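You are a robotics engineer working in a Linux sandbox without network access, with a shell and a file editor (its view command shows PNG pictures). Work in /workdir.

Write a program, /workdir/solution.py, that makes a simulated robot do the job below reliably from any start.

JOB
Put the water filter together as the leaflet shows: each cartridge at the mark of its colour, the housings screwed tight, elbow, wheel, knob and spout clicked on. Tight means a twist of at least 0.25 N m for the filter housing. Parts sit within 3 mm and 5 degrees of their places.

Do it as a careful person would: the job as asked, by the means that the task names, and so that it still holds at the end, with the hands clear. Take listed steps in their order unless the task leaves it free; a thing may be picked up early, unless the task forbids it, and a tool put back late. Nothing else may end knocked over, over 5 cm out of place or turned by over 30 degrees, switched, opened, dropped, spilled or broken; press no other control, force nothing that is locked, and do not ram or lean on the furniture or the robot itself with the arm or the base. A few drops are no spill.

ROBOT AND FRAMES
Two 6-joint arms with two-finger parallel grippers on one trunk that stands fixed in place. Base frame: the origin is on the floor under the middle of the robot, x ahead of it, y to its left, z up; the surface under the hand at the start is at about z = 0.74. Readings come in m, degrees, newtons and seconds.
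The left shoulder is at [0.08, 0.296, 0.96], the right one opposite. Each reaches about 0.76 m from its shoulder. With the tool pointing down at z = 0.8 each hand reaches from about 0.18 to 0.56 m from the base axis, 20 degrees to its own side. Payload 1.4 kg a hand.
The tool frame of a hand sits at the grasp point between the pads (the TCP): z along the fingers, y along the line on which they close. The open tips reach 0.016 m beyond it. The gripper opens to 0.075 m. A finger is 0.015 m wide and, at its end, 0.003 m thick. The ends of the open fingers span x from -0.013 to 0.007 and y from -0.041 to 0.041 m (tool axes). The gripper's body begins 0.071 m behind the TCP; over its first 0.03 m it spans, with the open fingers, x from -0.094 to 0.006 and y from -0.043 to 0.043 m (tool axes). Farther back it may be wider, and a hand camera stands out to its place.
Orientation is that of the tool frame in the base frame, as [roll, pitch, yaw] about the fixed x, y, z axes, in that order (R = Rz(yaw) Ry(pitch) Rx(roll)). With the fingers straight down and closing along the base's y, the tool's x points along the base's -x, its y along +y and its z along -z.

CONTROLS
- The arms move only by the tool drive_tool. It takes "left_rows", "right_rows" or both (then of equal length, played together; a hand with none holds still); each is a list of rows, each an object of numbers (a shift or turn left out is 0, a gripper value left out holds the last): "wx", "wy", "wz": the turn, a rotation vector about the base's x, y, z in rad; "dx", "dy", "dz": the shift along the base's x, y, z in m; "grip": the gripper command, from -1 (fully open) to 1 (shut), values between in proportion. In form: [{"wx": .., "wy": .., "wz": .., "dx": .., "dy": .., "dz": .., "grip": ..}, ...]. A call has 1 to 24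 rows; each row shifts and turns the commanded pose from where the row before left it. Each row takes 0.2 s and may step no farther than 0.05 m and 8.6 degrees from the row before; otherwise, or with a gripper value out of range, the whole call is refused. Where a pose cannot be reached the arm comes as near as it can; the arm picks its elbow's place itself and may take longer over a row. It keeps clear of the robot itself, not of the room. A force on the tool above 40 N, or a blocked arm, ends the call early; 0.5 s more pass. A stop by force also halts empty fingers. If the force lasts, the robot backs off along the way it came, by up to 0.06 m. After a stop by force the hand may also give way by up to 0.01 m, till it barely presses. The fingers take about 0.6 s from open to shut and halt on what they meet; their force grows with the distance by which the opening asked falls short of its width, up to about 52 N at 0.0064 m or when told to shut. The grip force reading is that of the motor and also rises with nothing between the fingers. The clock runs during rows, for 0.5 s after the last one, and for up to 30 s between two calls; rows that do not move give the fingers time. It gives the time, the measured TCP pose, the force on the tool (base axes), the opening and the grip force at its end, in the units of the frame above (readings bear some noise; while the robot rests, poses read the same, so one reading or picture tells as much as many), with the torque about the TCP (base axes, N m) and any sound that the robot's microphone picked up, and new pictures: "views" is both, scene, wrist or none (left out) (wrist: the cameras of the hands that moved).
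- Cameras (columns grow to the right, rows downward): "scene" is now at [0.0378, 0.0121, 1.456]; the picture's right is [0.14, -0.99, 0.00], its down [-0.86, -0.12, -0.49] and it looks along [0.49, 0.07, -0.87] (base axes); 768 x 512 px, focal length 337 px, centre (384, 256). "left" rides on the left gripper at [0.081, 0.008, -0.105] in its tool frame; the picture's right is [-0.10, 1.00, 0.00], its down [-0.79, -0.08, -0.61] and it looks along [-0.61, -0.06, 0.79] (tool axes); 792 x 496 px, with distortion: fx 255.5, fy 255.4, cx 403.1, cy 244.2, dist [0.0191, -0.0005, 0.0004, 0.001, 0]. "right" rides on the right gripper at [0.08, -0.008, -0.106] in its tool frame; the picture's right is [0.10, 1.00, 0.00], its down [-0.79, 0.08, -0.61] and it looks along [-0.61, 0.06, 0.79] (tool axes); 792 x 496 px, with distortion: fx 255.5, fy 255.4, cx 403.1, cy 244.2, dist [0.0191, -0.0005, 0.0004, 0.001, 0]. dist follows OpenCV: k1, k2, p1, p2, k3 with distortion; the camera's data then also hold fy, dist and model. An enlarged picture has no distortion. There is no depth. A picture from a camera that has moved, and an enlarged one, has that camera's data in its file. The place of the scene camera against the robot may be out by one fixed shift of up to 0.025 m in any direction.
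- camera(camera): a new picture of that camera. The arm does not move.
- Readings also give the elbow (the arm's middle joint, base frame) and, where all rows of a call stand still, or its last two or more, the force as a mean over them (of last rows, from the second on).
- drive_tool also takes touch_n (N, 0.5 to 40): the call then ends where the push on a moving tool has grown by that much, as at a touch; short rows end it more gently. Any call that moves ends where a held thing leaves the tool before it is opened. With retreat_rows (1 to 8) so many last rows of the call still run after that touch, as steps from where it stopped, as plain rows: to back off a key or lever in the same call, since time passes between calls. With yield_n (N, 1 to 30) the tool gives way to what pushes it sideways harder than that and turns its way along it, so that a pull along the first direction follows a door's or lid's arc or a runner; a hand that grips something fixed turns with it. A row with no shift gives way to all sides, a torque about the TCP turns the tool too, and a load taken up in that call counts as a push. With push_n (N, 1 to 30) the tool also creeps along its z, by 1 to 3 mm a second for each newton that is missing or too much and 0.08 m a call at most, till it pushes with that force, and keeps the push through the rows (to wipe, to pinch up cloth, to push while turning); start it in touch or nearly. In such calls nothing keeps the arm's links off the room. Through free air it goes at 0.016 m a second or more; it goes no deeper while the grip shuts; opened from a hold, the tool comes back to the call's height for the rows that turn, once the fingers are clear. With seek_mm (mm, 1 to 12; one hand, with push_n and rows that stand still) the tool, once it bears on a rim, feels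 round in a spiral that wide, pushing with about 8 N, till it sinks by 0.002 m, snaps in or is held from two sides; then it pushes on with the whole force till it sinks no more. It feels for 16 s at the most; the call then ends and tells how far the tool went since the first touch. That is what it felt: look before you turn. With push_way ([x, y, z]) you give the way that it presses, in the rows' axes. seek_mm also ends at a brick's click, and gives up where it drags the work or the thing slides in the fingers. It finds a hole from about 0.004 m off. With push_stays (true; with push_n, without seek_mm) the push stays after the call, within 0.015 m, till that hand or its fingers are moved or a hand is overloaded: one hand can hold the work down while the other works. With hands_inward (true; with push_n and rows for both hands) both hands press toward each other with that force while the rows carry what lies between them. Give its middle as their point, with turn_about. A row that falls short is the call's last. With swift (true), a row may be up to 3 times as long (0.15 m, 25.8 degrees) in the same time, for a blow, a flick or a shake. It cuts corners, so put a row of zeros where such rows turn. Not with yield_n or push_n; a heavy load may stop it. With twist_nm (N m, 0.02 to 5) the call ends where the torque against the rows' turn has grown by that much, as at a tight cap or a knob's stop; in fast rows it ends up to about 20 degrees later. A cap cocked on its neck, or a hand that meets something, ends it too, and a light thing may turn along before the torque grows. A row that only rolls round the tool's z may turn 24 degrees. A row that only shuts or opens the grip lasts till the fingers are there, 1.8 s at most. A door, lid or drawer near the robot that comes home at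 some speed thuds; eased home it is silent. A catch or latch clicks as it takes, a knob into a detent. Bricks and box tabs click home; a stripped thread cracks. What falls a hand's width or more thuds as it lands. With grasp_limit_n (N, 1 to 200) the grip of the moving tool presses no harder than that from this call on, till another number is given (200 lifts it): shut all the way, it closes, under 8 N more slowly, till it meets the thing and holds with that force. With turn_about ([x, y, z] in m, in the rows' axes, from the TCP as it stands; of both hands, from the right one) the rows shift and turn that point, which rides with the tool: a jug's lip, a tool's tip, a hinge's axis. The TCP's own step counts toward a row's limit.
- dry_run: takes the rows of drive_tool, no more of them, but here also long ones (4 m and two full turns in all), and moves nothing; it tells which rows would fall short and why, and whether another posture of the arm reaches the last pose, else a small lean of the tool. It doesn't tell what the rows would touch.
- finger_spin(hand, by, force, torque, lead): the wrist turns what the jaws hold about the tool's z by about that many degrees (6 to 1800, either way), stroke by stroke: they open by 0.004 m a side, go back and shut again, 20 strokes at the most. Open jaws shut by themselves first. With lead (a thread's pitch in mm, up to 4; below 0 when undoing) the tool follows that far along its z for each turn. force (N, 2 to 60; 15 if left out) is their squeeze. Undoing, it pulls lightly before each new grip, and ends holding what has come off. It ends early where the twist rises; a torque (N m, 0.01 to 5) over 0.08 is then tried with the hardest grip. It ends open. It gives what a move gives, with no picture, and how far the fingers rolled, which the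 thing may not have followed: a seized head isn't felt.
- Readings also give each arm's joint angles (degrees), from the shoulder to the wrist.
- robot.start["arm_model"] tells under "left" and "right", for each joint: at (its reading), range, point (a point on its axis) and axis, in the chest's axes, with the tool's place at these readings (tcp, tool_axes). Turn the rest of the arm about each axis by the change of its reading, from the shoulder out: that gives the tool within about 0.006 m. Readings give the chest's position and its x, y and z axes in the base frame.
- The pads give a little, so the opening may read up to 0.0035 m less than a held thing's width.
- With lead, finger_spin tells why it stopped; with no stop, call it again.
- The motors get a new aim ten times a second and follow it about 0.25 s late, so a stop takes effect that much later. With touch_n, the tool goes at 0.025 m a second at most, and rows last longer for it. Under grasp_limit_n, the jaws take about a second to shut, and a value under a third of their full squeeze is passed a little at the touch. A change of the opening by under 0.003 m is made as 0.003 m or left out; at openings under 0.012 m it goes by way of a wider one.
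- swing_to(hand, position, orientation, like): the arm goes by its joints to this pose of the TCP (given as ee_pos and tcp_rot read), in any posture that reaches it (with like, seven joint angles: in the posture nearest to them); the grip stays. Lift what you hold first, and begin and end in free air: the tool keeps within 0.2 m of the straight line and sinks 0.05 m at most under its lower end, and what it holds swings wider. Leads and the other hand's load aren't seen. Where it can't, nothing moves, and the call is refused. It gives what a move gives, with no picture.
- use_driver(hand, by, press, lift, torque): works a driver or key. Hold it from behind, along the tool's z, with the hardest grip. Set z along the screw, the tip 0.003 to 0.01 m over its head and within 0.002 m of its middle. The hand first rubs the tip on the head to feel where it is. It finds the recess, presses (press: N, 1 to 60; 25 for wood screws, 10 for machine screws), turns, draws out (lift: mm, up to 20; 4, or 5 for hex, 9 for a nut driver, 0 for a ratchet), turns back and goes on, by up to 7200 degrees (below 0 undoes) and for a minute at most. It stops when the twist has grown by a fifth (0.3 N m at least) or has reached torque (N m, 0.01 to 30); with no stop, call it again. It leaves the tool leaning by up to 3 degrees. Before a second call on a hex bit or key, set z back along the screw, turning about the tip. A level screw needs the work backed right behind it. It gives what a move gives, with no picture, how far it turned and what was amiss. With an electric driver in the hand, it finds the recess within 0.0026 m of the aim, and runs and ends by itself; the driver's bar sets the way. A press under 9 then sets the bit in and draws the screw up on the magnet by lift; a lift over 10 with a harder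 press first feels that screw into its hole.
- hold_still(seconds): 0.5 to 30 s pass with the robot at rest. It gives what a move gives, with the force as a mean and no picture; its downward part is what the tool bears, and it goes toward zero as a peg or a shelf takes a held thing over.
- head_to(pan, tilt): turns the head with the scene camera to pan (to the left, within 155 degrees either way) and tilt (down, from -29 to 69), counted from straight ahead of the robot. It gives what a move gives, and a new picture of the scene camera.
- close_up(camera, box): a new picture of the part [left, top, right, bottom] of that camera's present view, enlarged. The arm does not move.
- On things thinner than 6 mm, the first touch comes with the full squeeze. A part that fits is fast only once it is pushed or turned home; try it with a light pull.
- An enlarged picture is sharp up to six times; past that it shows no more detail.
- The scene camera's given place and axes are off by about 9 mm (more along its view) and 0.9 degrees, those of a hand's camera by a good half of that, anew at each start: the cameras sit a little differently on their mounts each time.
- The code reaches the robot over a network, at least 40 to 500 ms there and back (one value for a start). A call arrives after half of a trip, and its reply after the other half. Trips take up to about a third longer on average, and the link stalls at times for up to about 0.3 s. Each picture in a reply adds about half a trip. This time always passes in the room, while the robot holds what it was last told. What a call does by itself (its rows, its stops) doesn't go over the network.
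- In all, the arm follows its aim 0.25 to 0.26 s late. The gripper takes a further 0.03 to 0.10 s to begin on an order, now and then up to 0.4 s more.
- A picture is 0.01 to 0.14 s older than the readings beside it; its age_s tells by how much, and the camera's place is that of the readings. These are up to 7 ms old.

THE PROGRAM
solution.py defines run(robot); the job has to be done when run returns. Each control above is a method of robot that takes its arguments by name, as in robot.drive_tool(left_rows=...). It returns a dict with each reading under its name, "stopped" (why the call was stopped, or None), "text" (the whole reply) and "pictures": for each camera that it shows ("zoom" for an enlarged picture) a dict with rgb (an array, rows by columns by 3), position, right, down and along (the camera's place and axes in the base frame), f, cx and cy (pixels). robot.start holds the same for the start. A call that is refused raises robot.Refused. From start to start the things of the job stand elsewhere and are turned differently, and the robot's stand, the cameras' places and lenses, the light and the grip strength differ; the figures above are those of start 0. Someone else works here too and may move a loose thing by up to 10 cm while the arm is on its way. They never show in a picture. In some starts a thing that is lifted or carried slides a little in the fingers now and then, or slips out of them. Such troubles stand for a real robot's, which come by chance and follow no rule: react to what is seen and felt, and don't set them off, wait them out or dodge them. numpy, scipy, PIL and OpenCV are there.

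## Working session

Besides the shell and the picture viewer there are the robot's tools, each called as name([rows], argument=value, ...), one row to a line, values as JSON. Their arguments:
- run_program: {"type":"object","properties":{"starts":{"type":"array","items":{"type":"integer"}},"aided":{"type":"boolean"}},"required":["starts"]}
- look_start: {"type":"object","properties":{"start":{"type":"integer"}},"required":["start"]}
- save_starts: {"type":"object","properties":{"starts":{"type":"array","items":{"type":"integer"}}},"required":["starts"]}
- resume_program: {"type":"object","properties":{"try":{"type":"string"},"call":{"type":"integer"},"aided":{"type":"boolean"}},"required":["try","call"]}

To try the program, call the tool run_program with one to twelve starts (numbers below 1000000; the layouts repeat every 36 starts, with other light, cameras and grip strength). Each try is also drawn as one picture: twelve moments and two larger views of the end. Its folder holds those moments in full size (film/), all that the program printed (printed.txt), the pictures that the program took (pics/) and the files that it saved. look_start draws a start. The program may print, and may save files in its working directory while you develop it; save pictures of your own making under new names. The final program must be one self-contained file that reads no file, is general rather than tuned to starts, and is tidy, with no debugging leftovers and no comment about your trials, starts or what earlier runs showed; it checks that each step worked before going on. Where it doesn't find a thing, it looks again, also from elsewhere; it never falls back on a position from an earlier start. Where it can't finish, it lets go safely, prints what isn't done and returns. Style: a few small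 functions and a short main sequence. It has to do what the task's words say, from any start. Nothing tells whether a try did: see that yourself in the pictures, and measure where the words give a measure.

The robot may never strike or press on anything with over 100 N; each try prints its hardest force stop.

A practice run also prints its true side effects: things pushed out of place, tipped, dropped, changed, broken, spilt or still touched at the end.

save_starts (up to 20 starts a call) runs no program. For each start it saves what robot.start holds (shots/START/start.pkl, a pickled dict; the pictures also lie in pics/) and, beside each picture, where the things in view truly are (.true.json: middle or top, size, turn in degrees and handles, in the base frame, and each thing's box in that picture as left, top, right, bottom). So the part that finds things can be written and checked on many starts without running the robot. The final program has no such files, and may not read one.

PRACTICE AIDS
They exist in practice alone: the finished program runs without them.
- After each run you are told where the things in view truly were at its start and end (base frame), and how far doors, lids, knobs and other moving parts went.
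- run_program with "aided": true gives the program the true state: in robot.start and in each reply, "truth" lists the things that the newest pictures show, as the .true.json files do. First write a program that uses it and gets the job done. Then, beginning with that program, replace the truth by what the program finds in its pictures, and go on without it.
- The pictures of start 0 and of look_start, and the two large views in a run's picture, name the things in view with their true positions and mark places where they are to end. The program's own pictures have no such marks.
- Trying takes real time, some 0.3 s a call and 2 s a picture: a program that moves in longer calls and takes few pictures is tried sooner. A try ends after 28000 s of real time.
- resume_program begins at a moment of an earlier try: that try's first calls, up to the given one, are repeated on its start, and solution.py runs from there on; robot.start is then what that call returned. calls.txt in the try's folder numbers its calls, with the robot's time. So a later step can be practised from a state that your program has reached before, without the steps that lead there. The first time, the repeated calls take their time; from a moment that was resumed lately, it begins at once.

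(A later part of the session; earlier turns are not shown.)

```bash
cd /workdir && cat src/plan.py src/parts.py
```

```text
# ---------------------------------------------------------------- planning

REGRIP = 3.0
LEEWAY = np.r_[2 * MM + 0.06 * norm(PROBES - (0.003, 0, 0.016)), [0.012] * 7]
TRUNK = Shape(box((-300, 165), (-425, 425), (0, 895)), box((-90, 50), (-70, 70), (895, 1600))), np.eye(4)


def clearance(arm, q, opening, bodies, load=None):
    """For each posture, how far the arm and the points that it carries stay from the bodies and the table."""
    points, radii = arm.balls(q, opening)
    if load is not None:
        points, radii = np.concatenate([points, apply(arm.tool(q), load)], -2), np.r_[radii, np.zeros(len(load))]
    return (np.minimum(gaps(bodies, points), points[..., 2] - TABLE) - radii).min(-1)


def load_of(arm):
    return None if arm.held is None else apply(arm.held.local, arm.held.kind.corners)


def obstacles(arm, *without):
    return arm.cell.bodies(arm.held, *without) + arm.cell.other(arm).bodies() + [TRUNK]


def through(*stops):
    """A dense path through the given joint angles."""
    legs = [np.linspace(a, b, 2 + int(np.abs(b - a).max() / 0.035))[1:] for a, b in zip(stops, stops[1:])]
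    return np.vstack([stops[0], *legs])


def route(arm, goal, bodies):
    """A path of joint angles to the goal that keeps the arm and its load clear of the bodies."""
    room = partial(clearance, arm, opening=arm.width, bodies=bodies, load=load_of(arm))
    ends = np.array([arm.q, goal])
    near = room(ends) - 1.5 * MM

    def lifted(q, height):
        T = arm.tool(q)
        inward = unit((FOOT[arm.name] - T[:3, 3]) * [1, 1, 0])
        return arm.joints(pose(p=height * (UP + 0.5 * inward)) @ T)

    rng = np.random.default_rng(0)
    detours = [[]] + [[lifted(arm.q, a), lifted(goal, b)] for h in (0.03, 0.06, 0.1, 0.16) for a, b in ((h, 0), (0, h), (h, h))]
    for _ in range(120):
        a, b = [lifted(q, h) for q, h in zip(ends, rng.uniform(0, 0.15, 2))]
        detours.append([a, (a + b) / 2 + rng.normal(size=6) * 0.3 - [0, 0.3, 0, 0, 0, 0], b])
    for wanted in (0.025, 0.01):
        for vias in detours:
            path = through(arm.q, *vias, goal)
            if margin(path).min() >= min(0, margin(ends).min()) - 0.01:
                tool = arm.tool(path)[:, :3, 3]
                needed = np.min([gap + 0.2 * norm(tool - end) for gap, end in zip(near, tool[[0, -1]])], 0).clip(max=wanted)
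                if (room(path) >= needed).all():
                    return path
    raise Setback(f"no free way for the {arm.name} arm")


def travel(arm, T, *extra):
    goal = arm.joints(T)
    if np.abs(goal - arm.q).max() > 1.5 * DEG:
        arm.follow(route(arm, goal, obstacles(arm) + list(extra)), 0.8)


def park(arm, *extra):
    """Moves an arm to its side, out of the head camera's view."""
    side = SIDE[arm.name]
    travel(arm, pose(tool_axes(1.4 * side), (0.12, 0.58 * side, 1.0)), *extra)


def lookouts(arm, points, count, rng):
    """Postures, as unlike as can be, from which the hand's camera sees the points from well clear of everything."""
    n, middle = 3000, points.mean(0)
    heading = bearing(middle - FOOT[arm.name]) + rng.uniform(-0.7, 0.7, n)
    R = tool_axes(heading, rng.uniform(0.1, 1.0, n)) @ rz(rng.uniform(-0.5, 0.5, n))
    q = arm.joints(pose(R, middle * [1, 1, 0] + rng.uniform((-0.25, -0.25, 0.88), (0.05, 0.25, 1.02), (n, 3))))
    q = q[margin(q) > 0.2]
    C = arm.camera(q)
    seen = np.array([Lens(arm.picture, T).shows(points, 50).mean() for T in C])
    q = q[(seen > 0.75) & (norm(C[:, :3, 3] - middle) < 0.36)][:250]
    q = q[clearance(arm, q, OPEN, obstacles(arm)) > 0.045]
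    chosen = list(q[np.argsort(norm(q - q.mean(0)))[:1]]) if len(q) else []
    while 0 < len(chosen) < count:
        chosen.append(q[norm(q[:, None] - chosen).min(1).argmax()])
    return chosen


def above(T, far=0.085):
    """A pose on the way to T, from above and behind."""
    return pose(p=far * unit(UP - T[..., :3, 2])) @ T


def stances(arm, thing, X, ways, rise, slack=OPEN, spin=True):
    """For each pose X of a thing and each way to hold it: how awkward that is, and the tool's pose.

    What counts is the room round the hand, the joints' distance from their stops, and the likeness to recent mishaps.
    """
    spins = pose(rz(circle(1 if not (thing.kind.round and spin) else 24 if len(X) > 1 else 72)))
    T = X[:, None, None] @ spins @ np.array([way.T for way in ways])[:, None]
    cost = np.full(T.shape[:3], np.inf)
    at = np.nonzero((T[..., 2, 2] < 0.1) & (np.abs(T[..., 2, 1]) < 0.72) & (margin(inverse(arm.name, T)) > -0.05))
    opening = np.array([min(way.opening, way.width + slack) for way in ways])[at[1]]
    bodies, itself = arm.cell.bodies(thing) + [TRUNK], [(thing.kind.shape, np.eye(4))]
    room, tightness = np.full(len(opening), np.inf), np.zeros(len(opening))
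    for move, own in ((np.copy, itself), (partial(above, far=0.03), itself), (above, itself), (partial(raised, height=rise), [])):
        left = np.flatnonzero((room > 0.05) & (tightness < 3))
        for some in np.array_split(left, 1 + len(left) // 300):
            q = arm.joints(move(T[tuple(index[some] for index in at)]))
            points, radii = arm.balls(q, opening[some])
            gap = np.min([gaps(bodies, points), gaps(own, apply(inv(X[at[0][some]]), points)) + 3 * MM, points[..., 2] - TABLE], 0)
            room[some] = np.minimum(room[some], margin(q))
            tightness[some] = np.maximum(tightness[some], (LEEWAY / (gap - radii).clip(1e-5)).max(1))
    posture = 3 * T[at][:, 2, 1] ** 2 + 0.3 * np.abs(arm.joints(T[at])[:, 4:]).sum(1)
    repeat = sum(np.exp(4 * ((T[at] * failed)[:, :3, :3].sum((1, 2)) - 3)) for failed in arm.mishaps)
    cost[at] = np.where((room > 0.05) & (tightness < 3), tightness ** 2 + 0.1 / room + posture + repeat, np.inf)
    best = cost.argmin(2)[..., None]
    return np.take_along_axis(cost, best, 2)[..., 0] + [way.cost for way in ways], np.take_along_axis(T, best[..., None, None], 2)[:, :, 0]


def free_places(cell, thing):
    """Poses in which a thing could be put down between the arms, clear of everything."""
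    kind = thing.kind
    spots = lattice(np.arange(0.26, 0.6, 0.02), np.arange(-0.5, 0.5, 0.02), TABLE)
    room = np.minimum(gaps(cell.bodies(thing), spots + UP * 0.005, 0.15), inside(cell.outline, spots))
    chosen = []
    for i in np.argsort(norm(spots - (0.35, 0, TABLE)) * 0.1 - room.clip(max=kind.radius + 0.05)):
        if room[i] > 0.6 * kind.radius + 0.02 and all(norm(spots[i] - spot) > 0.075 for spot in chosen) and len(chosen) < 24:
            chosen.append(spots[i])
    X = (pose(p=chosen)[:, None] @ [X for X in kind.layings(12) if X[2, 2] > -0.9]).reshape(-1, 4, 4)
    corners = apply(X, kind.corners)
    return X[np.minimum(gaps(cell.bodies(thing), corners), inside(cell.outline, corners)).min(1) > 0.015]


def swivels(thing, seat):
    """The angles by which a thing can stand turned on its seat and from there be turned back past its neighbours."""
    if thing.kind is not SPOUT:
        return np.zeros(1)
    cell, angles = thing.cell, np.radians(np.outer((1, -1), np.arange(15, 271, 15)))
    room = gaps(cell.bodies(thing, cell.base), apply(cell.base.X @ seat @ pose(rz(angles)), thing.kind.corners)).min(-1)
    return np.r_[0, angles[np.cumprod(room > 0.012, 1) > 0]]


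class Plan:
    """The least awkward way to bring a thing to its seat, putting it down and taking it anew where that helps."""

    def __init__(self, thing, seat, rise):
        self.cell, self.thing, self.rise, angles = thing.cell, thing, rise, swivels(thing, seat)
        self.seats, self.turning = self.cell.base.X @ seat @ pose(rz(angles)), (angles != 0) * REGRIP + np.abs(angles)
        self.places, self.rest = np.zeros((0, 4, 4)), np.zeros(0)

    def widen(self):
        """Adds the places on the table, each with the cost of the rest of the way from there."""
        ways, arms = self.thing.kind.grips, self.cell.arms
        seating = {arm: self.seating(arm, ways)[0].min(0) for arm in arms}
        self.places = free_places(self.cell, self.thing)
        self.handling = {arm: stances(arm, self.thing, self.places, ways, 0.04)[0] for arm in arms}
        self.rest = np.full(len(self.places), np.inf)
        for _ in range(3):
            self.rest = REGRIP + np.min([(self.handling[arm] + self.onward(arm, seating[arm])).min(1) for arm in arms], 0)

    def seating(self, arm, ways):
        cost, T = stances(arm, self.thing, self.seats, ways, self.rise, SLACK)
        return cost + self.turning[:, None], T

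    def onward(self, arm, seating):
        """For each way to hold, the cost of the rest of the way."""
        return np.minimum(seating, (self.handling[arm] + self.rest[:, None]).min(0)) if len(self.places) else seating

    def take(self):
        """The arm, the way to hold and the tool's pose with which to pick the thing up."""
        ways, options = self.thing.kind.grips, []
        for arm in self.cell.arms:
            cost, T = stances(arm, self.thing, self.thing.X[None], ways, 0.05)
            options += zip(cost[0] + self.onward(arm, self.seating(arm, ways)[0].min(0)), [arm] * len(ways), ways, T[0])
        cost, *choice = min(options, key=lambda option: option[0])
        if cost > 2.5 * REGRIP and not len(self.places):
            self.widen()
            return self.take() if len(self.places) else choice
        if cost == np.inf:
            raise Setback(f"the {self.thing.kind.name} is out of reach")
        return choice

    def bring(self, arm, aside=False):
        """Whether the thing, as it is held, goes to its seat now, and its pose there, on the table or where it came from."""
        way = copy.copy(arm.way)
        for spare in (0, 6, 15):  # Where it sits too deep in the fingers, their tips may touch down first.
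            way.T = inv(self.thing.local) @ shift(0, 0, -spare)
            cost, T = self.seating(arm, [way])
            cost += np.inf if aside else 0
            if cost.min() == np.inf and not len(self.places):
                self.widen()
            if len(self.places):
                more = stances(arm, self.thing, self.places, [way], 0.04)
                cost, T = np.r_[cost, more[0] + self.rest.clip(max=100)[:, None]], np.r_[T, more[1]]
            if cost.min() < np.inf:
                return cost.argmin() < len(self.seats), T[cost.argmin(), 0] @ inv(way.T)
        return False, self.thing.origin


def best_hold(thing, ways):
    """The arm and the way to hold that get at a thing on its seat most easily."""
    ways, options = ways + [way.narrowed() for way in ways], []
    for arm in thing.cell.arms:
        cost, T = stances(arm, thing, thing.X[None], ways, 0)
        options += zip(cost[0], [arm] * len(ways), ways, T[0])
    cost, arm, way, T = min(options, key=lambda option: option[0])
    if cost == np.inf:
        raise Setback(f"no hand gets at the {thing.kind.name}")
    thing.put(T @ inv(way.T), thing.carrier)
    return arm, way


def stroke(thing, ways, angle):
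    """The arm and the way to hold that turn a thing on its seat furthest towards the angle, and how far that is."""
    angles, options = np.linspace(0, angle, 2 + int(abs(angle) / (15 * DEG))), []
    for arm in thing.cell.arms:
        cost = np.maximum.accumulate(stances(arm, thing, thing.X @ pose(rz(angles)), ways, 0, spin=False)[0])
        merits = (3 * np.abs(angles) + REGRIP * (angles == angle))[:, None] - cost
        i, j = np.unravel_index(merits[1:].argmax(), merits[1:].shape)
        options.append((merits[i + 1, j], arm, ways[j], angles[i + 1]))
    best, *choice = max(options, key=lambda option: option[0])
    if best == -np.inf:
        raise Setback(f"no hand gets at the {thing.kind.name}")
    return choice


# ---------------------------------------------------------------- the kit (sizes in mm, z up as mounted)

DECK, SLACK = 35, 8 * MM
NECKS = (-100, -15, 70)
# Colours are lightness, red less green and blue less green, in logs and counted from the table's.
WHITE, BLACK, GREY, WOOD = (0.45, 0.13, -0.11), (-0.8, 0.1, -0.06), (-0.1, 0.12, -0.07), (-0.2, 0.37, -0.41)
LEAF, NAVY, SCARLET, LEMON = (-0.5, -0.41, -0.46), (-0.65, -0.14, 0.23), (-0.46, 0.75, -0.34), (-0.05, 0.3, -0.95)
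UPRIGHT, INVERTED, ON_SIDE = rx(np.radians([0, 180, 90]))


class Kind:
    """A sort of thing: its shape, its colour at some dots, the ways it can lie and the ways to hold it."""

    def __init__(self, name, shape, colour, dots, lies=(UPRIGHT,), grips=(), round_=False, blanks=np.zeros((0, 3))):
        self.name, self.shape, self.colour, self.round = name, shape, np.array(colour), round_
        self.dots, self.blanks, self.corners = np.array(dots) * MM, np.array(blanks) * MM, shape.corners()
        self.middle = (self.corners.min(0) + self.corners.max(0)) / 2
        self.radius = norm(self.corners - self.middle).max()
        self.lies = [pose(R, np.r_[-(R @ self.middle)[:2], -(self.corners @ R[2]).min()]) for R in lies]
        self.grips, self.large = list(grips), self.radius > 0.12

    def layings(self, count):
        """Its poses on a level surface, turned in so many ways where that makes a difference."""
        return np.vstack([pose(rz(circle(1 if self.round and abs(lie[2, 2]) > 0.9 else count))) @ lie for lie in self.lies])


class Grip:
    """A way to hold: the pads' point `pad` lies at `at`, the tool's axes are R, and the jaws close to `width`."""

    def __init__(self, at, R, pad, width, cost=0.0, play=18):
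        self.T = shift(*at) @ pose(R) @ shift(-pad[0], 0, -pad[1])
        self.width, self.opening, self.cost = width * MM, min(75, width + play) * MM, cost
        self.at, self.pad = np.array(at) * MM, np.array([pad[0], 0, pad[1]]) * MM

    def narrowed(self):
        """The same way to hold, for a tight spot."""
        way = copy.copy(self)
        way.opening, way.cost = min(self.opening, self.width + SLACK), self.cost + 2
        return way


def grips(at, pad, width, leans, headings=(0,), **more):
    return [Grip(at, tool_axes(h * DEG, lean * DEG), pad, width, **more) for h in headings for lean in leans]


def blind(lean):
    """The cost of a lean at which a tall thing hides its own foot from the hand's camera."""
    return 0.7 * (-60 < lean < -15)


def on_flanks(along_x, along_z):
    """The two ways in which a flat thing lies, sloping by so much along its x and z as it gets thinner."""
    return [rx(side * math.pi / 2) @ turn_onto(np.array([along_x, side, along_z]), np.array([0, side, 0])) for side in (1, -1)]


def hoop(radius, *heights):
    return np.vstack([rz(circle(8))[..., 0] * radius + z * UP for z in heights])


def base_kind():
    shape = Shape(box((-198, 198), (-58, 58), (2, DECK - 2))).frame((0, 0, DECK - 5), (195, 55), 2, LIGHT, 1, 5)
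    for x, y, r, h in [(x, 0, 5.7, 24) for x in NECKS] + [(-170, 28, 4.8, 14), (-170, -28, 2.8, 8), (160, -28, 3.8, 12)]:
        at = shift(x, y, DECK)
        shape.lathe([(0, 0), (r, 0), (r, h - 1.2), (r - 1.2, h), (0, h)], DARK, at).solids.append(Tube(0, h - 1, r, at=at))
    for x in NECKS:
        at = shift(x, 0, DECK)
        shape.lathe([(23, 16), (20.3, 16), (20.3, 0)], LIGHT, at, {1: LIGHT}).solids.append(Tube(-2, 16, 23, 20.3, at))
        shape.frame((x, -46, DECK + 0.2), (17, 7), 1, DARK)
    at = shift(160, 30, DECK)
    shape.lathe([(12, 0), (12, 22), (8, 22), (7, 21)], ANY, at, {1: ANY, 2: ANY}).solids.append(Tube(-2, 22, 12, at=at))
    dots = np.r_[lattice((-190, -140, -57, 28, 120, 188), (-48, 0, 48), DECK)]
    blanks = np.r_[lattice((-222, 222), (-40, 0, 40), DECK), lattice((-150, -50, 50, 150), (-90, 90), DECK / 2)]
    return Kind("base", shape, WHITE, dots, blanks=blanks)


def leaflet_kind():
    def on_sheet(xs, heights):
        return lattice(xs, 0, heights) @ rx(30 * DEG)

    shape = Shape(Block(np.r_[lattice((-212, 212), (1, 200), 0), on_sheet((-212, 212), 300) + (0, 1, 0)]))
    shape.line((-208, 0, 0), (208, 0, 0), -UP, YELLOW)
    for side in (-1, 1):
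        shape.line(*on_sheet(211 * side, (3, 130)), (side, 0, 0), YELLOW)
    dots = np.r_[on_sheet(np.linspace(-200, 200, 9), 9), on_sheet((-200, 200), (45, 90, 130))]
    blanks = np.r_[lattice(np.linspace(-200, 200, 7), -16, 0), on_sheet((-226, 226), (10, 50, 90))]
    return Kind("leaflet", shape, WHITE, dots, blanks=blanks)


def rest_kind():
    shape = Shape(box((-135, 135), (-22, 22), (0, 4)), *[box((-135, 135), ys, (0, 13.9)) for ys in ((-15, -9), (9, 15))])
    shape.frame((0, 0, 4), (135, 22), 3, YELLOW, 1).frame((0, 0, 0), (135, 22), 3, YELLOW, -1)
    return Kind("seal rest", shape, WOOD, lattice((-128, -90, -45, 0, 45, 90, 128), (-12, 0, 12), 14),
                blanks=lattice((-148, 148), (-15, 15), 5))


def block_kind():
    shape = Shape(Tube(0, 33, 40)).lathe([(0, 0), (40, 0), (40, 33), (0, 33)], YELLOW, creases={2: ANY})
    return Kind("spout block", shape, WOOD, np.r_[hoop(33, 33), hoop(40, 15)], round_=True)


def ring_kind():
    shape = Shape(Tube(0, 3.5, 29.3, 25.3))
    shape.lathe([(25.45, 3.5), (25.45, 0), (29.65, 0), (29.65, 3.5), (25.45, 3.5), (25.45, 0)], RED)
    ways = [way for y in (27.4, -27.4) for pad, cost in (((2.5, 12), 0), ((3, 14.8), 1))
            for way in grips((0, y, 2), pad, 4, range(0, 51, 10), cost=cost, play=9)]
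    return Kind("ring", shape, SCARLET, hoop(27.4, 3.5), grips=ways, round_=True)


def cartridge_kind(name, colour, cue):
    profile = [(6.3, 10), (6.3, 2), (8, 0), (18.9, 0), (18.9, 6), (18.3, 6), (18.3, 84), (18.9, 84), (18.9, 90), (8, 90), (6.3, 88), (6.3, 80)]
    shape = Shape(Tube(0, 90, 18.4, 8)).lathe(profile, cue, creases={1: ANY, 3: ANY, 8: ANY, 10: LIGHT}, skip=(4, 5, 6, 7))
    ways = [way for lean in range(-60, 76, 15) for way in grips((0, 0, 68), (-3, 0), 36, [lean], cost=blind(lean))]
    ways += grips((0, 0, 85), (1, 11), 37, (63, 66, 69, 72, 75), cost=1.5)
    return Kind(name, shape, colour, np.r_[hoop(18, 10, 45, 80), hoop(13, 0, 90)], (UPRIGHT, ON_SIDE), ways, True)


def housing_kind():
    shape = Shape(Tube(0, 16, 28.7, 24), Tube(16, 97, 27.7, 24), Tube(94, 98, 27), Tube(98, 118.5, 18.3))
    shape.lathe([(26.8, 2), (26.8, 0), (28.9, 0), (28.9, 16.2)], BLUE).band(28.9, 16.2, -1, BLUE)
    shape.lathe([(28.8, 16.2), (27.8, 94.3)], ANY).band(27.7, 94.3, 1, BLUE)
    shape.lathe([(27.7, 94.3), (27.7, 97.4), (27, 98.9), (18.5, 98.9), (18.5, 117.5), (17.3, 119), (0, 119)], BLUE)
    ways = [way for lean in range(-120, 121, 15)
            for way in grips((0, 0, 76), (-3, 0), 56, [lean], cost=max(0, lean - 60) / 25 + blind(lean))]
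    ways += grips((0, 0, 55), (2, 11.5), 56, (-135, -120, -105, -90, 90, 105, 120, 135), cost=4, play=12)
    return Kind("housing", shape, NAVY, np.r_[hoop(28, 8, 97), hoop(18.5, 110), hoop(10, 120)], (UPRIGHT, ON_SIDE, INVERTED), ways, True)


def dial_kind(name, colour, cue, r, h, pads):
    shape = Shape(Tube(0, h - 0.5, r)).lathe([(0, 0), (r, 0), (r, h - 1.4), (r - 1.2, h), (0, h)], cue, creases={3: ANY})
    ways = [way for z, pad, cost in pads for way in grips((0, 0, z), pad, 2 * r, range(-60, 91, 10), cost=cost)]
    return Kind(name, shape, colour, np.r_[hoop(0.7 * r, 0, h), hoop(r, h / 2)], (UPRIGHT, INVERTED, ON_SIDE), ways, True)


def elbow_kind():
    at = shift(0, 0, 25) @ pose(ry(math.pi / 2))
    shape = Shape(Tube(0, 33, 9.5, 6.4), Tube(12, 33, 9.5), Tube(0, 20, 8, at=at), Tube(20, 24, 6.4, at=at))
    shape.lathe([(5.1, 10), (5.1, 1.4), (6.4, 0), (9.5, 0), (9.5, 32.2), (7.7, 34), (0, 34)], ANY, creases={1: ANY, 3: ANY})
    shape.lathe([(8, 6), (8, 20), (6.4, 20), (6.4, 24), (3.4, 24), (3.4, 22)], ANY, at, {4: LIGHT})
    ways = grips((7.25, 0, 25), (1, 10), 33.5, (-90, -75, -60, -42, -30, -15, 0, 15, 30, 45, 55, 62, 75, 90), (90, -90))
    ways += grips((2, 0, 24), (-2, 4), 19, range(-60, 61, 15), (0, 180))
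    ways += grips((7.25, 0, 25), (1, 10), 33.5, [55], (85.4, -85.4)) + grips((7.25, 0, 25), (1, 10), 33.5, [-42], (94.6, -94.6))
    lies = on_flanks(-0.08, 0)
    ways += [Grip((0, 0, 17), lie.T @ tool_axes(h * DEG, lean * DEG), (2, 11), 34)
             for lie in lies for h in (0, 180) for lean in (0, 15, 30, 45)]
    dots = np.r_[hoop(9.5, 4, 17, 30), apply(at, hoop(8, 12, 19) * MM) / MM]
    return Kind("elbow", shape, GREY, dots, (*lies, UPRIGHT), ways)


def spout_kind():
    shape = Shape(Tube(0, 40, 6), Tube(40, 66, 9), Tube(66, 126, 4))
    shape.lathe([(0, 0), (6, 0), (6, 40), (9, 40), (9, 66), (4, 70), (4, 126)], ANY, skip=(5,))
    arch = [*((40, 0, 125.7) - 40 * ry(circle(16)[:9])[..., 0]), np.array([80, 0, 111])]
    for a, b in zip(arch, arch[1:]):
        at = pose(ry(math.atan2(*(b - a)[::2])), a * MM)
        shape.lathe([(4, 0), (4, norm(b - a))], ANY, at).solids.append(Tube(0, norm(b - a), 4, at=at))
    shape.lathe([(0, 0), (4, 0), (4, 2)], ANY, shift(*arch[-1]))
    ways = grips((0, 0, 54), (-3, 3), 18, (-30, -15, 50, 60, 68, 75), range(0, 360, 5))
    ways += grips((0, 0, 54), (0, 10), 18, (60, 68, 75, 90), (90, -90), cost=0.3)
    ways += grips((0, 0, 88), (-3, 3), 8, (66, 72, 78, 85), range(0, 360, 5), cost=1.5)
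    ways += grips((0, 0, 88), (0, 10), 8, (72, 85), (90, -90), cost=1.8)
    return Kind("spout", shape, GREY, np.r_[hoop(9, 50, 60), hoop(4, 85, 110), arch + lattice(0, 4.5, 0), arch - lattice(0, 4.5, 0)], on_flanks(-0.045, -0.032), ways)


BASE, LEAFLET, REST, BLOCK = base_kind(), leaflet_kind(), rest_kind(), block_kind()
RING, HOUSING, ELBOW, SPOUT = ring_kind(), housing_kind(), elbow_kind(), spout_kind()
CARTRIDGES = [cartridge_kind("white cartridge", WHITE, ANY), cartridge_kind("black cartridge", BLACK, DARK),
              cartridge_kind("green cartridge", LEAF, GREEN)]
WHEEL = dial_kind("wheel", LEMON, YELLOW, 13.7, 13, [(8, (2, 12), 0)])
KNOB = dial_kind("knob", BLACK, DARK, 14.7, 22, [(13, (0, 8), 0), (15, (1, 10), 0.3)])
# Ways to turn a part that stands on its seat, and to touch a spot with the tips of the shut fingers.
CAP_GRIPS = grips((0, 0, 113.5), (0, 8), 37.4, (20, 30, 40, 50), range(0, 360, 15), play=15)
SWIVEL_GRIPS = SPOUT.grips + grips((80, 0, 119), (0, 8), 8, (30, 45, 60, 75), range(0, 360, 15), cost=0.3, play=32)
TOUCHES = [way for lean in range(10, 61, 10) for way in grips((0, 0, 0), (5, 16), 0, [lean], cost=lean / 60, play=0)]


def finger_shape(width):
    """The fingers' edges as the hand's camera sees them, in the tool's frame."""
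    shape = Shape()
    for side in (1, -1):
        back = [(6.2, side * (width / 2 + t), z) for z, t in zip((9, 2, -8, -16, -26, -36, -46), (3.7, 5.1, 6.6, 9.1, 13.4, 17.6, 21.8))]
        face = [(x, side * (width / 2 - 0.8 - x * 0.058), z) for x, z in ((-2, 13.2), (-6, 11.9), (-11, 7.8), (-17, 3.7), (-25, -5.2), (-35, -16.9))]
        for chain, out in ((back, side), (face, -side)):
            for a, b in zip(chain, chain[1:]):
                shape.line(a, b, (0, out, 0), DARK)
        shape.line((6.2, side * (width / 2 + 0.4), 15.2), (6.2, side * (width / 2 + 2), 15.2), (1, 0, 1), DARK)
    return shape


# A finger in sections from tip to root: z, the x where it ends on its far side, and its thickness.
FINGER = [(16, 0, 3), (9, -11, 4), (-8, -28, 7), (-28, -46, 14.5), (-48, -62, 23)]
PALM = Shape(box((-85, -3), (-43, 43), (-85, -65)), box((-94, 6), (-30, 30), (-65, -62)), box((-92, -73), (-18, 18), (-115, -85)),
             Tube(-195, -85, 29, at=shift(-44, 0, 0)), box((-20, 55), (-14, 14), (-130, -112)))


def jaws_shape(width):
    shape = Shape()
    for side in (1, -1):
        rings = [[(x, side * (width / 2 + y), z) for x, y in ((6.5, -0.5), (6.5, t + 0.5), (far, -0.5), (far, t * 0.7))]
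                 for z, far, t in FINGER]
        shape.solids += [Block(a + b) for a, b in zip(rings, rings[1:])]
        shape.solids.append(box((-94, 6), (side * width / 2, side * (width / 2 + 26)), (-65, -48)))
    return shape


def hand_probes():
    """Balls that wrap the hand: place, side of the finger that each rides on, and radius."""
    balls = []
    for side in (1, -1):
        for z in (16, 12, 6, -1, -8, -18, -28, -38, -48):
            far, t = [np.interp(-z, *np.array(FINGER)[:, [0, k]].T * [[-1], [1]]) for k in (1, 2)]
            for x in np.linspace(6.2, far, 2 + int(-far / 14)):
                balls += [(x, side * y, z, side, max(0, -z * 0.04)) for y in (0, t * (1 - 0.3 * (6.2 - x) / (6.2 - far)))]
        balls += [(x, side * y, -58, side, 8) for x in np.linspace(-87, -1, 8) for y in (7, 17)]
    balls += [(x, y, -76, 0, 12) for x in np.linspace(-80, -8, 5) for y in np.linspace(-32, 32, 5)]
    balls += [(-44, 0, z, 0, 33) for z in (-110, -140, -170)] + [(-80, 0, -100, 0, 23)]
    balls += [(x, 0, -121, 0, 12) for x in (0, 20, 40, 60)] + [(88, y, -117, 0, 20) for y in (-7, 7)]
    balls = np.array(balls, float)
    return balls[:, :3] * MM, balls[:, 3], balls[:, 4] * MM


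PROBES, PROBE_SIDES, PROBE_RADII = hand_probes()
```

```bash
cd /workdir && cat src/arm.py src/survey.py exp/devhooks.py
```

```text
# ---------------------------------------------------------------- the arms and cameras

ROW_KEYS = ("dx", "dy", "dz", "wx", "wy", "wz")
OPEN = 0.075
STIFFNESS = np.array([80.0, 80, 80, 10, 10, 10])
# What an arm's model may be out by: joint zeros, sag, the foot's pose and the camera's pose.
ARM_DOUBT = np.r_[np.array([1, 1.2, 1.2, 3.5, 3.5, 3.5]) * DEG, np.array([0.15, 0.2, 1, 1.2]) * DEG,
                  [15 * MM] * 3, [0.7 * DEG] * 3, [5 * MM] * 3, [0.5 * DEG] * 3]


class Setback(Exception):
    """A step has gone wrong, and may be tried again."""


class Eye:
    """A camera; its pose is known once the robot has been calibrated."""

    def __init__(self, cell, name):
        self.cell, self.name, self.picture = cell, name, cell.robot.start["pictures"][name]

    def lens(self):
        return Lens(self.picture, self.camera())

    def whole(self):
        return View(self.cell.robot.camera(camera=self.name)["pictures"][self.name], self.camera(), self.screens())

    def zoom(self, points, border, detail=0.3 * MM):
        """An enlarged view of the points and a border round them, with no finer pixels there than `detail`."""
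        lens = self.lens()
        uv = lens.pixels(np.vstack([points + border * way for way in (*lens.T[:3, :2].T, *-lens.T[:3, :2].T)])).clip(0, lens.size)
        finest = detail * lens.f[0] / norm(np.mean(points, 0) - lens.eye)
        size = lens.size * np.clip(max(finest, (np.ptp(uv, axis=0) / lens.size).max()), 1 / 6, 1)
        low = ((uv.min(0) + uv.max(0) - size) / 2).clip(0, lens.size - size)
        if size[0] > 0.85 * lens.size[0]:
            return self.whole()
        reply = self.cell.robot.close_up(camera=self.name, box=[int(v) for v in (*low, *(low + size))])
        return View(reply["pictures"]["zoom"], lens.T, self.screens())

    def screens(self):
        return [body for arm in self.cell.arms for body in arm.bodies()]


class Head(Eye):
    def __init__(self, cell):
        super().__init__(cell, "scene")
        self.mount, self.level_known = np.eye(4), False

    def turn(self, pan, tilt):
        self.picture = self.cell.robot.head_to(pan=pan, tilt=tilt)["pictures"]["scene"]

    def camera(self):
        return camera_pose(self.picture) @ self.mount

    def level(self, X):
        """Corrects the camera's pose so that X, as seen by it, stands level on the table; gives X corrected."""
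        C = self.camera()
        fix = nudged(np.eye(4), np.r_[0, 0, 0, rotvec(turn_onto(X[:3, 2], UP))], C[:3, 3])
        fix = raised(fix, TABLE - (fix @ X)[2, 3])
        self.mount, self.level_known = self.mount @ inv(C) @ fix @ C, True
        return fix @ X


class Arm(Eye):
    """An arm with its hand and camera. Joint angles are those read; poses are the true ones."""

    def __init__(self, cell, hand):
        super().__init__(cell, hand)
        self.errors, self.sightings, self.mishaps, self.heard = np.zeros(len(ARM_DOUBT)), [], [], ""
        self.held = self.way = self.grasp = None
        self.note(cell.robot.start)
        self.aim = self.q
        self.mount = inv(pose_of(cell.robot.start, hand)) @ camera_pose(self.picture)

    def note(self, reply):
        self.q = inverse(self.name, pose_of(reply, self.name))
        self.width, self.squeeze = reply[self.name + "_gripper_width"], reply[self.name + "_gripper_force"]
        self.force, self.torque = np.array(reply[self.name + "_ft_force"]), np.array(reply[self.name + "_ft_torque"])

    def sag(self, q, errors):
        weight = torques(self.name, q, -10 * UP, [-0.044, 0, -0.11])
        return errors[:6] + weight * np.r_[0, errors[6:10], 0]

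    def foot(self, errors):
        return nudged(np.eye(4), errors[10:16], FOOT[self.name])

    def tool(self, q=None, errors=None):
        q, errors = self.q if q is None else q, self.errors if errors is None else errors
        return self.foot(errors) @ forward(self.name, q + self.sag(q, errors))[0]

    def camera(self, q=None, errors=None):
        errors = self.errors if errors is None else errors
        return self.tool(q, errors) @ nudged(self.mount, errors[16:], self.mount[:3, 3])

    def joints(self, T):
        true = inverse(self.name, inv(self.foot(self.errors)) @ T)
        return true - self.sag(true - self.sag(true, self.errors), self.errors)

    def within_reach(self, T, point):
        """Pose T, turned about a point of the tool by the few degrees that it may take to reach it."""
        turns = lattice(*[np.radians(range(-6, 7, 2))] * 3)
        poses = T @ pose(p=point) @ pose(Rotation.from_rotvec(turns).as_matrix()) @ pose(p=-point)
        return poses[(norm(turns) + (margin(self.joints(poses)) < -0.01)).argmin()]

    def links(self, q):
        """The elbow, wrist and cross joints."""
        return apply(self.foot(self.errors), forward(self.name, q + self.errors[:6])[1][..., 2:5, :])

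    def balls(self, q, opening):
        """Balls that wrap the hand, the wrist and the forearm: places and radii."""
        hand = apply(self.tool(q), PROBES + np.multiply.outer(opening, np.outer(PROBE_SIDES, [0, 0.5, 0])))
        mix = np.array([(0.8, 0.2, 0), (0.6, 0.4, 0), (0.4, 0.6, 0), (0.2, 0.8, 0), (0, 1, 0), (0, 0.5, 0.5), (0, 0, 1)])
        return np.concatenate([hand, mix @ self.links(q)], -2), np.r_[PROBE_RADII, [0.055] * 7]

    def bodies(self):
        T, (elbow, wrist, cross) = self.tool(), self.links(self.q)
        crank = elbow + 0.06 * (rz(self.q[0]) @ ry(self.q[1] + self.q[2] - math.pi / 2))[:, 2]
        limbs = [Tube(-35, norm(b - a) / MM + 35, r, at=pose(turn_onto(UP, b - a), a))
                 for a, b, r in ((FOOT[self.name], elbow, 60), (elbow, crank, 56), (crank, wrist, 45), (wrist, cross, 52))]
        return [(jaws_shape(self.width / MM), T), (PALM, T), (Shape(*limbs), np.eye(4))]

    def sight(self, fit, X, camera, floor, fingers=False):
        """Refines the arm's model by a fit of a thing whose pose X is known."""
        whiten = inv(np.linalg.cholesky(fit.covariance + floor @ floor.T))
        self.sightings.append((self.q, X @ inv(fit.X) @ camera, fit.pivot, whiten, fingers))
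        q, seen, pivot, whiten, fingers = map(np.array, zip(*self.sightings))

        def misfit(x):
            errors = x * ARM_DOUBT
            frame = np.where(fingers[:, None, None], inv(self.tool(q, errors)), np.eye(4))
            steps = step_between(seen, frame @ self.camera(q, errors), pivot)
            return np.r_[x, np.einsum("nij,nj->ni", whiten, steps).ravel()]

        self.errors = least_squares(misfit, self.errors / ARM_DOUBT, ftol=1e-4).x * ARM_DOUBT

    def drive(self, path, free=True, grip=None, **guard):
        """Plays joint angles as rows, and gives whether the guard stopped them.

        In free air, the next rows make up for most of what these fell short.
        """
        for first in range(0, len(path), 24):
            T = forward(self.name, np.vstack([self.aim, path[first:first + 24]]))[0]
            rows = [dict(zip(ROW_KEYS, map(float, step))) for step in step_between(T[:-1], T[1:], T[:-1, :3, 3])]
            if grip is not None:
                rows[0]["grip"] = float(1 - 2 * min(grip, OPEN) / OPEN)
            reply = self.cell.robot.drive_tool(**{self.name + "_rows": rows}, **guard)
            for arm in self.cell.arms:
                arm.note(reply)
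            self.aim = self.q if reply["stopped"] else path[first:first + 24][-1]
            self.heard += reply.get("heard") or ""
            if reply["stopped"] and not guard:
                raise Setback(f"the {self.name} arm was stopped: {reply['stopped']}")
            if reply["stopped"]:
                return True
        if free:
            self.aim = self.aim + 0.6 * (self.q - self.aim)
        return False

    def follow(self, path, pace=1.0, **options):
        """Goes smoothly through a dense path of joint angles; pace 1 is the fastest."""
        path = path + np.outer(np.linspace(1, 0, len(path)), self.aim - path[0])
        T = forward(self.name, path)[0]
        step = step_between(T[:-1], T[1:], T[:-1, :3, 3])
        effort = np.max([norm(step[:, :3]) / 0.045, norm(step[:, 3:]) / 0.135, np.abs(np.diff(path, axis=0)).max(1) / 0.18], 0)
        gone = np.r_[0, np.cumsum(effort / pace + 1e-9)]
        t = np.linspace(0, 1, 2 + int(1.35 * gone[-1]))[1:]
        t = gone[-1] * (t + 0.65 * t * (1 - t) * (2 * t - 1))
        return self.drive(np.array([np.interp(t, gone, column) for column in path.T]).T, **options)

    def line(self, A, B, count=12):
        step = step_between(A, B, A[:3, 3])
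        return self.joints(np.array([nudged(A, step * t, A[:3, 3]) for t in np.linspace(0, 1, count)]))

    def glide(self, T, pace=0.25, **options):
        path = self.line(self.tool(), T)
        if margin(path).min() < min(0, margin(path[0])) - 0.03:
            raise Setback(f"the {self.name} arm cannot reach there")
        return self.follow(path, pace, **options)

    def settle(self, T, point, within=0.8 * MM, tries=5, vertical=1.0):
        """Brings a point of the tool to where it is at pose T; the joints' friction leaves a new error each time."""
        for _ in range(tries):
            if norm(apply(self.tool() - T, point) * (1, 1, vertical)) < within:
                break
            self.glide(T)

    def straining(self, T, point, force):
        """The joint angles to aim at so that the soft joints exert a force at a point of the tool, at pose T."""
        q = self.joints(T)
        return q + torques(self.name, q, np.asarray(force)[..., None, :], point) / STIFFNESS

    def press(self, T, point, *forces):
        self.follow(through(self.aim, *self.straining(T, point, forces)), 0.4, free=False)

    def jaws(self, opening):
        self.drive(self.aim[None], False, opening)


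# ---------------------------------------------------------------- finding things

TINT = np.array([[1 / 3, 1, 0], [1 / 3, -1, -1], [1 / 3, 0, 1]], np.float32)


class Thing:
    """One thing of the kit. Its pose counts from its carrier: the base, the arm that holds it, or nothing."""

    def __init__(self, cell, kind):
        self.cell, self.kind, self.seat, self.origin = cell, kind, None, None
        self.forget()

    def forget(self):
        self.carrier, self.local, self.fast = None, None, False

    @property
    def X(self):
        return self.frame() @ self.local

    def frame(self):
        return np.eye(4) if self.carrier is None else self.carrier.tool() if isinstance(self.carrier, Arm) else self.carrier.X

    def put(self, X, carrier=None):
        self.carrier = carrier
        self.local = inv(self.frame()) @ X

    @property
    def middle(self):
        return apply(self.X, self.kind.middle)

    @property
    def body(self):
        return self.kind.shape, self.X


def tints(view):
    """Each pixel's colour as counted from the table's."""
    spots = lattice(np.arange(0.24, 0.76, 0.02), np.arange(-0.56, 0.57, 0.02), TABLE)
    colours = sample(view.log, view.pixels(spots[view.shows(spots)])[None])[0]
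    blueness = colours[:, 2] - colours[:, 0]
    table = np.median(colours[blueness >= np.percentile(blueness, 55)], 0)
    return (view.log - table) @ TINT


def likeness(tint, colour):
    """From 0 to 1, how near tints come to a colour."""
    tolerance = np.r_[0.33, [0.025 + 0.22 * norm(colour[1:])] * 2] + [0, 0.015, 0.015] * np.array(colour[0] < -0.7)
    return np.exp(-0.5 * (((tint - colour) / tolerance) ** 2).sum(-1)).astype(np.float32)


def table_top(view):
    """The table's outline, as far as the view shows it."""
    spots = np.stack(np.meshgrid(np.arange(0.05, 1.0, 0.01), np.arange(-0.9, 0.9, 0.01), TABLE, indexing="ij"), -1)[:, :, 0]
    tint = sample(tints(view), view.pixels(spots))
    plain = (np.abs(tint) < (0.5, 0.05, 0.05)).all(-1) & view.shows(spots)
    plain = cv2.morphologyEx(plain.astype(np.uint8), cv2.MORPH_OPEN, np.ones((3, 3)))
    _, labels, stats, _ = cv2.connectedComponentsWithStats(plain)
    return ConvexHull(spots[(plain > 0) & (stats[labels, cv2.CC_STAT_AREA] > 150)][:, :2]).equations


def inside(outline, points):
    """How far points lie inside an outline."""
    return -(points[..., :2] @ outline[:, :2].T + outline[:, 2]).max(-1)


def colour_map(kind, view, known):
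    """From 0 to 1, how like the kind's colour each pixel is; 0 on the known bodies."""
    like = likeness(tints(view), kind.colour)
    for shape, X in known:
        for solid in shape.solids:
            cv2.fillConvexPoly(like, cv2.convexHull(view.pixels(apply(X, solid.corners)).round().astype(np.int32)), 0)
    return cv2.GaussianBlur(like, (0, 0), 0.8)


def seen_dots(kind, X, eye):
    dots = apply(X, kind.dots)
    return dots[~hidden([(kind.shape, X)], dots, eye)]


def proposals(kind, view, spots, like, count):
    """Up to so many poses, at different spots and likeliest first, at which the view has the kind's colour."""
    near = cv2.dilate(like, np.ones((5, 5)))
    scores, poses = [0.12], [np.zeros((4, 4))]
    for turned in kind.layings(60 if kind.large else 12):
        dots, blanks = seen_dots(kind, turned, view.eye - spots.mean(0)), apply(turned, kind.blanks)
        at = spots[sample(near, view.pixels((spots + dots[len(dots) // 2])[:, None]))[:, 0] > 0.15] if len(dots) > 4 else []
        if len(at):
            values = sample(like, view.pixels(at[:30000, None] + np.r_[dots, blanks]))
            score = values[:, :len(dots)].mean(1) - values[:, len(dots):].sum(1) / max(1, len(blanks))
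            best = np.argsort(-score)[:300]
            scores += list(score[best])
            poses += list(pose(p=at[best]) @ turned)
    scores, poses, chosen = np.array(scores), np.array(poses), []
    sights = unit(apply(poses, kind.middle) - view.eye)
    while len(chosen) < count and scores.argmax():
        chosen.append(poses[scores.argmax()])
        apart = norm(sights - sights[scores.argmax()])[1:] * norm(chosen[-1][:3, 3] - view.eye)
        scores[1:][apart < min(0.7 * kind.radius, 0.06)] = 0
    return chosen


def lookalikes(kind, X, view):
    """The ways in which a kind may lie where the view shows something like pose X, each laid on the edges there."""
    middle, spread = apply(X, kind.middle), doubt(np.array([400, 400, 15]) * kind.radius, (1, 1, 5))
    sight, level, found = middle - view.eye, apply(X, kind.corners)[:, 2].min(), []
    for Y in kind.layings(24):
        height = level + apply(Y, kind.middle)[2]
        pivot = middle + sight * (height - middle[2]) / sight[2]
        Y = pose(p=np.r_[pivot[:2], level]) @ Y
        trace = Trace(view, kind.shape, Y, pivot)
        if len(trace.uv) > 20:
            step, score = search(trace, spread)
            found.append((score, nudged(Y, step, pivot)))
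    return [Y for _, Y in sorted(found, key=lambda option: -option[0])[:6]]


class Cell:
    """The robot, and what it knows of the things on the table."""

    def __init__(self, robot):
        self.robot, self.arms, self.outline, self.chance = robot, [], None, np.random.default_rng(0)
        self.arms, self.head = [Arm(self, hand) for hand in SIDE], Head(self)
        new = partial(Thing, self)
        self.base, self.leaflet, self.rest, self.block, self.wheel, self.knob, self.elbow, self.spout = map(
            new, (BASE, LEAFLET, REST, BLOCK, WHEEL, KNOB, ELBOW, SPOUT))
        self.rings, self.cartridges, self.housings = [list(map(new, kinds)) for kinds in ([RING] * 3, CARTRIDGES, [HOUSING] * 3)]
        self.things = [self.base, self.leaflet, self.rest, self.block, *self.rings, *self.housings, *self.cartridges,
                       self.wheel, self.knob, self.spout, self.elbow]

    def other(self, arm):
        return self.arms[arm is self.arms[0]]

    def bodies(self, *without):
        return [thing.body for thing in self.things if thing.local is not None and thing not in without
                and (thing.carrier is not self.base or self.base.local is not None)]

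    def fit(self, thing, guess, views, spread, pivot=None):
        """Fits a thing in views in which other things may hide it."""
        others = self.bodies(thing) if thing is not self.leaflet else []
        pivot = apply(guess, thing.kind.middle) if pivot is None else pivot
        return Fit(thing.kind.shape, guess, [view.behind(others) for view in views], pivot, spread)

    def spots(self, thing):
        """The places where a thing may be: on the table or on top of something, and a part within reach."""
        step = 0.008 if thing.kind.large else 0.006
        spots = lattice(np.arange(0.1, 0.95, step), np.arange(-0.8, 0.8, step), TABLE)
        reach = norm((spots[:, None] - list(FOOT.values()))[..., :2]).min(1)
        spots = spots[(inside(self.outline, spots) > 0) & (reach < (0.78 if thing.kind.grips else 1))]
        for under, half, height in ((self.rest, (0.14, 0.03), 14), (self.base, (0.2, 0.06), DECK)):
            if under.local is not None and thing.kind.grips:
                spots[(np.abs(apply(inv(under.X), spots)[:, :2]) < half).all(1), 2] += height * MM
        return spots

    def find(self, thing, eye, view):
        """Looks for a thing in a view and checks each likely place in an enlarged one."""
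        kind, fits = thing.kind, []
        backdrops = [other for other in self.things if other.kind.large and likeness(other.kind.colour, kind.colour) < 0.15]
        like = colour_map(kind, view, self.bodies(thing, *backdrops) + view.screens)
        places = [[X] for X in proposals(kind, view, self.spots(thing), like, 6)]
        if kind is SPOUT and self.block.local is not None:
            places.insert(0, list(leaning(raised(upright(self.block.X), 4 * MM), circle(24), 4)))
        if kind is SPOUT and thing.seat is not None:
            places.insert(0, list(leaning(self.base.X @ thing.seat, circle(24), 2)))
        for guesses in places:
            close = eye.zoom(np.vstack([apply(X, kind.corners) for X in guesses]), 0.02 + min(0.04, 0.6 * kind.radius))
            spread = doubt((4, 4, 1.5), (1, 1, 6))
            if kind.large:
                guesses += [guesses[0] @ pose(rz(math.pi))] * (kind is BASE)
                spread = doubt((20, 20, 1.5), (0.5, 0.5, 4)) if self.head.level_known else doubt(12, (1, 1, 3))
            elif len(guesses) == 1:
                guesses = lookalikes(kind, guesses[0], close.behind(self.bodies(thing)))
            for fit in [self.fit(thing, X, [close], spread) for X in guesses]:
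                dots = seen_dots(kind, fit.X, view.eye)
                taken = any(norm(apply(fit.X - X, kind.middle)) < 0.012 for shape, X in self.bodies(thing) if shape is kind.shape)
                if len(dots) and sample(like, view.pixels(dots)[None]).mean() > 0.1 and not taken:
                    fits.append(fit)
            if max(map(merit, fits), default=0) > 0.7:
                break
        best = max(fits, key=merit, default=None)
        if best is not None and merit(best) > 0.55:
            thing.put(best.X)
        return best


def leaning(hole, yaw, degrees):
    """The spout's pose in a hole, where it leans towards its outlet."""
    return hole @ pose(rz(yaw)) @ shift(-degrees / 3, 0, 0) @ pose(ry(degrees * DEG))


def merit(fit):
    return fit.share * min(1, fit.count / 60) + 1e-4 * fit.count


# ---- dev hooks
import sys, time, pickle, traceback
np.set_printoptions(precision=2, suppress=True, linewidth=220)
LOG, FITS, DEV = [], [], dict(n=0, draw=True, t=0.0, truth={})
_log = open('log.txt', 'w')
def say(*a):
    print('[%d %.0fs]' % (len(LOG), DEV['t']), *a, file=_log, flush=True)
def true_turn():
    t = DEV.get('yaws', {})
    return 'TRUE %s' % {k[-5:]: (round((t[k] - t['filter base'] + 180) % 360 - 180, 1), DEV['tilts'][k]) for k in t if k[-5:] in ('elbow', 'spout') and 'filter base' in t}
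def desc(T):
    h = np.cross(T[:3, 1], UP)
    return 'h%.0f l%.0f' % (bearing(h) / DEG, math.atan2(T[:3, 2] @ unit(h), -T[2, 2]) / DEG)
def state(arm, thing, seat, tag=''):
    X = inv(thing.cell.base.X) @ thing.X
    say(tag, 'off', (X - seat)[:3, 3] / MM, 'tilt', rotvec(X[:3, :3] @ seat[:3, :3].T) / DEG, 'F', arm.force, 'M', arm.torque, 'w %.1f' % (arm.width / MM))
def snap(eye, points, name, border=0.03):
    v = eye.zoom(np.atleast_2d(points), border, 0.1 * MM); cv2.imwrite('f%04d_%s.jpg' % (len(LOG), name), v.rgb[:, :, ::-1]); return v
def snap_whole(*eyes):
    DEV['setbacks'] = DEV.get('setbacks', 0) + 1
    for eye in eyes: cv2.imwrite('f%04d_whole_%s.jpg' % (len(LOG), eye.name), eye.whole().rgb[:, :, ::-1])
def checkpoint(cell, todo, i):
    meta = lambda p: {**p, 'rgb': p['rgb'].shape}
    owner = lambda t: None if t.carrier is None else 'base'
    st = dict(things=[(t.local, owner(t)) for t in cell.things], fast=[t.fast for t in cell.things], todo=todo, i=i, outline=cell.outline, order=[cell.things.index(c) for c in cell.cartridges],
              arms=[(a.errors, a.sightings, a.aim, a.mount, meta(a.picture)) for a in cell.arms], head=(cell.head.mount, meta(cell.head.picture)), n=len(LOG), t=DEV['t'])
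    pickle.dump(st, open('ck%02d.pkl' % i, 'wb')); say('checkpoint', i, 'call', len(LOG))
def resume(robot):
    if not robot.start['time_s']: return None, None, 0
    st = pickle.load(open('/workdir/resume.pkl', 'rb')); assert abs(st['t'] - robot.start['time_s']) < 0.5, (st['t'], robot.start['time_s'])
    full = lambda p: {**p, 'rgb': np.zeros(p['rgb'], np.uint8)}
    robot.start = dict(robot.start, pictures=dict(left=full(st['arms'][0][4]), right=full(st['arms'][1][4]), scene=full(st['head'][1])))
    cell = Cell(robot); cell.outline = st['outline']; cell.head.mount, cell.head.level_known = st['head'][0], True
    for a, x in zip(cell.arms, st['arms']): a.errors, a.sightings, a.aim, a.mount = x[:4]
    for t, (local, owner) in zip(cell.things, st['things']): t.local, t.carrier = local, cell.base if owner else None
    for t, f in zip(cell.things, st['fast']): t.fast = f
    cell.cartridges = [cell.things[k] for k in st['order']]; LOG.extend([None] * st['n']); DEV['t'] = st['t']
    return cell, st['todo'], st['i']
def start_no():
    import os, re
    say(os.getcwd()); return int(re.findall(r'\d+', os.getcwd())[-1])
def ready(robot, arms=(0, 1)):
    cell = Cell(robot); d = DEV['draw']; DEV['draw'] = False
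    for arm in cell.arms: park(arm, (Shape(box((150, 900), (-800, 800), (0, 920))), np.eye(4)))
    survey(cell)
    for i in arms: calibrate(cell.arms[i]); park(cell.arms[i])
    dumpcell('ready.pkl'); DEV['draw'] = d; return cell
class Recorder:
    def __init__(s, r):
        s._r, s.start, s.Refused = r, r.start, r.Refused; s._truth(r.start)
    def _truth(s, r):
        t = r.get('truth')
        if t:
            DEV['truth'] = t
            for x in (t['things'] if isinstance(t, dict) else t): DEV.setdefault('yaws', {})[x['name']] = x.get('yaw'); DEV.setdefault('tilts', {})[x['name']] = x.get('tilt')
    def __getattr__(s, name):
        def call(**k):
            r = getattr(s._r, name)(**k)
            LOG.append((name, k, {a: b for a, b in r.items() if a != 'pictures'}))
            DEV['t'] = r.get('time_s') or DEV['t']; s._truth(r)
            extra = [k for k in r if not k.startswith(('left', 'right', 'chest', 'head')) and k not in ('stops so far', 'stopped', 'text', 'time_s', 'pictures', 'truth')]
            if name not in ('camera','close_up','head_to') and (r.get('stopped') or extra): say('  !!', name, r.get('stopped'), {k: r[k] for k in extra if not k.startswith('stopped')})
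            return r
        return call
def overlay(view, shape, X, name):
    im = view.rgb[:, :, ::-1].copy()
    t = Trace(view, shape, X, X[:3, 3], gap=5); o, c = t.match(2)
    for uv, oo, cc in zip(t.uv, o, c):
        cv2.circle(im, tuple((uv * 8).round().astype(int)), 8, (0, 255, 0) if abs(oo) < 1.3 and cc > .3 else (0, 0, 255), -1, cv2.LINE_AA, 3)
    cv2.putText(im, name, (5, 20), 0, .7, (0, 255, 255), 2)
    cv2.imwrite('f%04d_%s.jpg' % (len(LOG), name.split()[0]), im)
_Fit = Fit.__init__
def _fit(self, shape, guess, views, pivot, spread, rough=True):
    _Fit(self, shape, guess, views, pivot, spread, rough)
    self.shape, self.views, self.guess = shape, views, guess
Fit.__init__ = _fit
def report(fit, name):
    if fit is None: return say(name, 'no fit')
    s = step_between(fit.guess, fit.X, fit.pivot)
    say('  fit', name, 'share %.2f n %d' % (fit.share, fit.count), 'at', fit.X[:3, 3] / MM, 'step', s[:3] / MM, s[3:] / DEG, 'sd', np.sqrt(np.diag(fit.covariance))[:3] / MM)
    if DEV.get('keep'): FITS.append((name, [(v.picture, v.T) for v in fit.views], fit.X, fit.share))
    if DEV['draw'] and not (name.startswith('strayed') and fit.share > 0.6): overlay(fit.views[0], fit.shape, fit.X, '%s %.2f' % (name.replace(' ', '_'), fit.share))
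_find = Cell.find
def _find2(self, thing, eye, view):
    t = time.process_time(); fit = _find(self, thing, eye, view); report(fit, 'find ' + thing.kind.name); return fit
Cell.find = _find2
_sight = Arm.sight
def _sight2(self, fit, *a, **k):
    _sight(self, fit, *a, **k); report(fit, 'sight ' + self.name)
Arm.sight = _sight2
_cfit = Cell.fit
def _cfit2(self, thing, *a, **k):
    fit = _cfit(self, thing, *a, **k)
    if sys._getframe(1).f_code.co_name not in ('<genexpr>', '<listcomp>', 'find'): report(fit, sys._getframe(1).f_code.co_name + ' ' + thing.kind.name)
    return fit
Cell.fit = _cfit2
_cinit = Cell.__init__
def _cinit2(self, robot):
    _cinit(self, robot); DEV['cell'] = self
Cell.__init__ = _cinit2
def dumpcell(name='cell.pkl'):
    c = DEV['cell']
    pickle.dump(([(t.kind.name, None if t.local is None else t.X) for t in c.things], [(a.errors, a.q, a.width, a.mount) for a in c.arms], c.outline), open(name, 'wb'))
_run = run
def run(robot):
    try: _run(Recorder(robot))
    except Exception:
        say(traceback.format_exc()); print(traceback.format_exc()[-600:])
    if 'cell' in DEV: dumpcell()
    if FITS: pickle.dump(FITS, open('fits.pkl', 'wb'))
    pickle.dump(LOG, open('log.pkl', 'wb')); say('cpu', time.process_time())
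```

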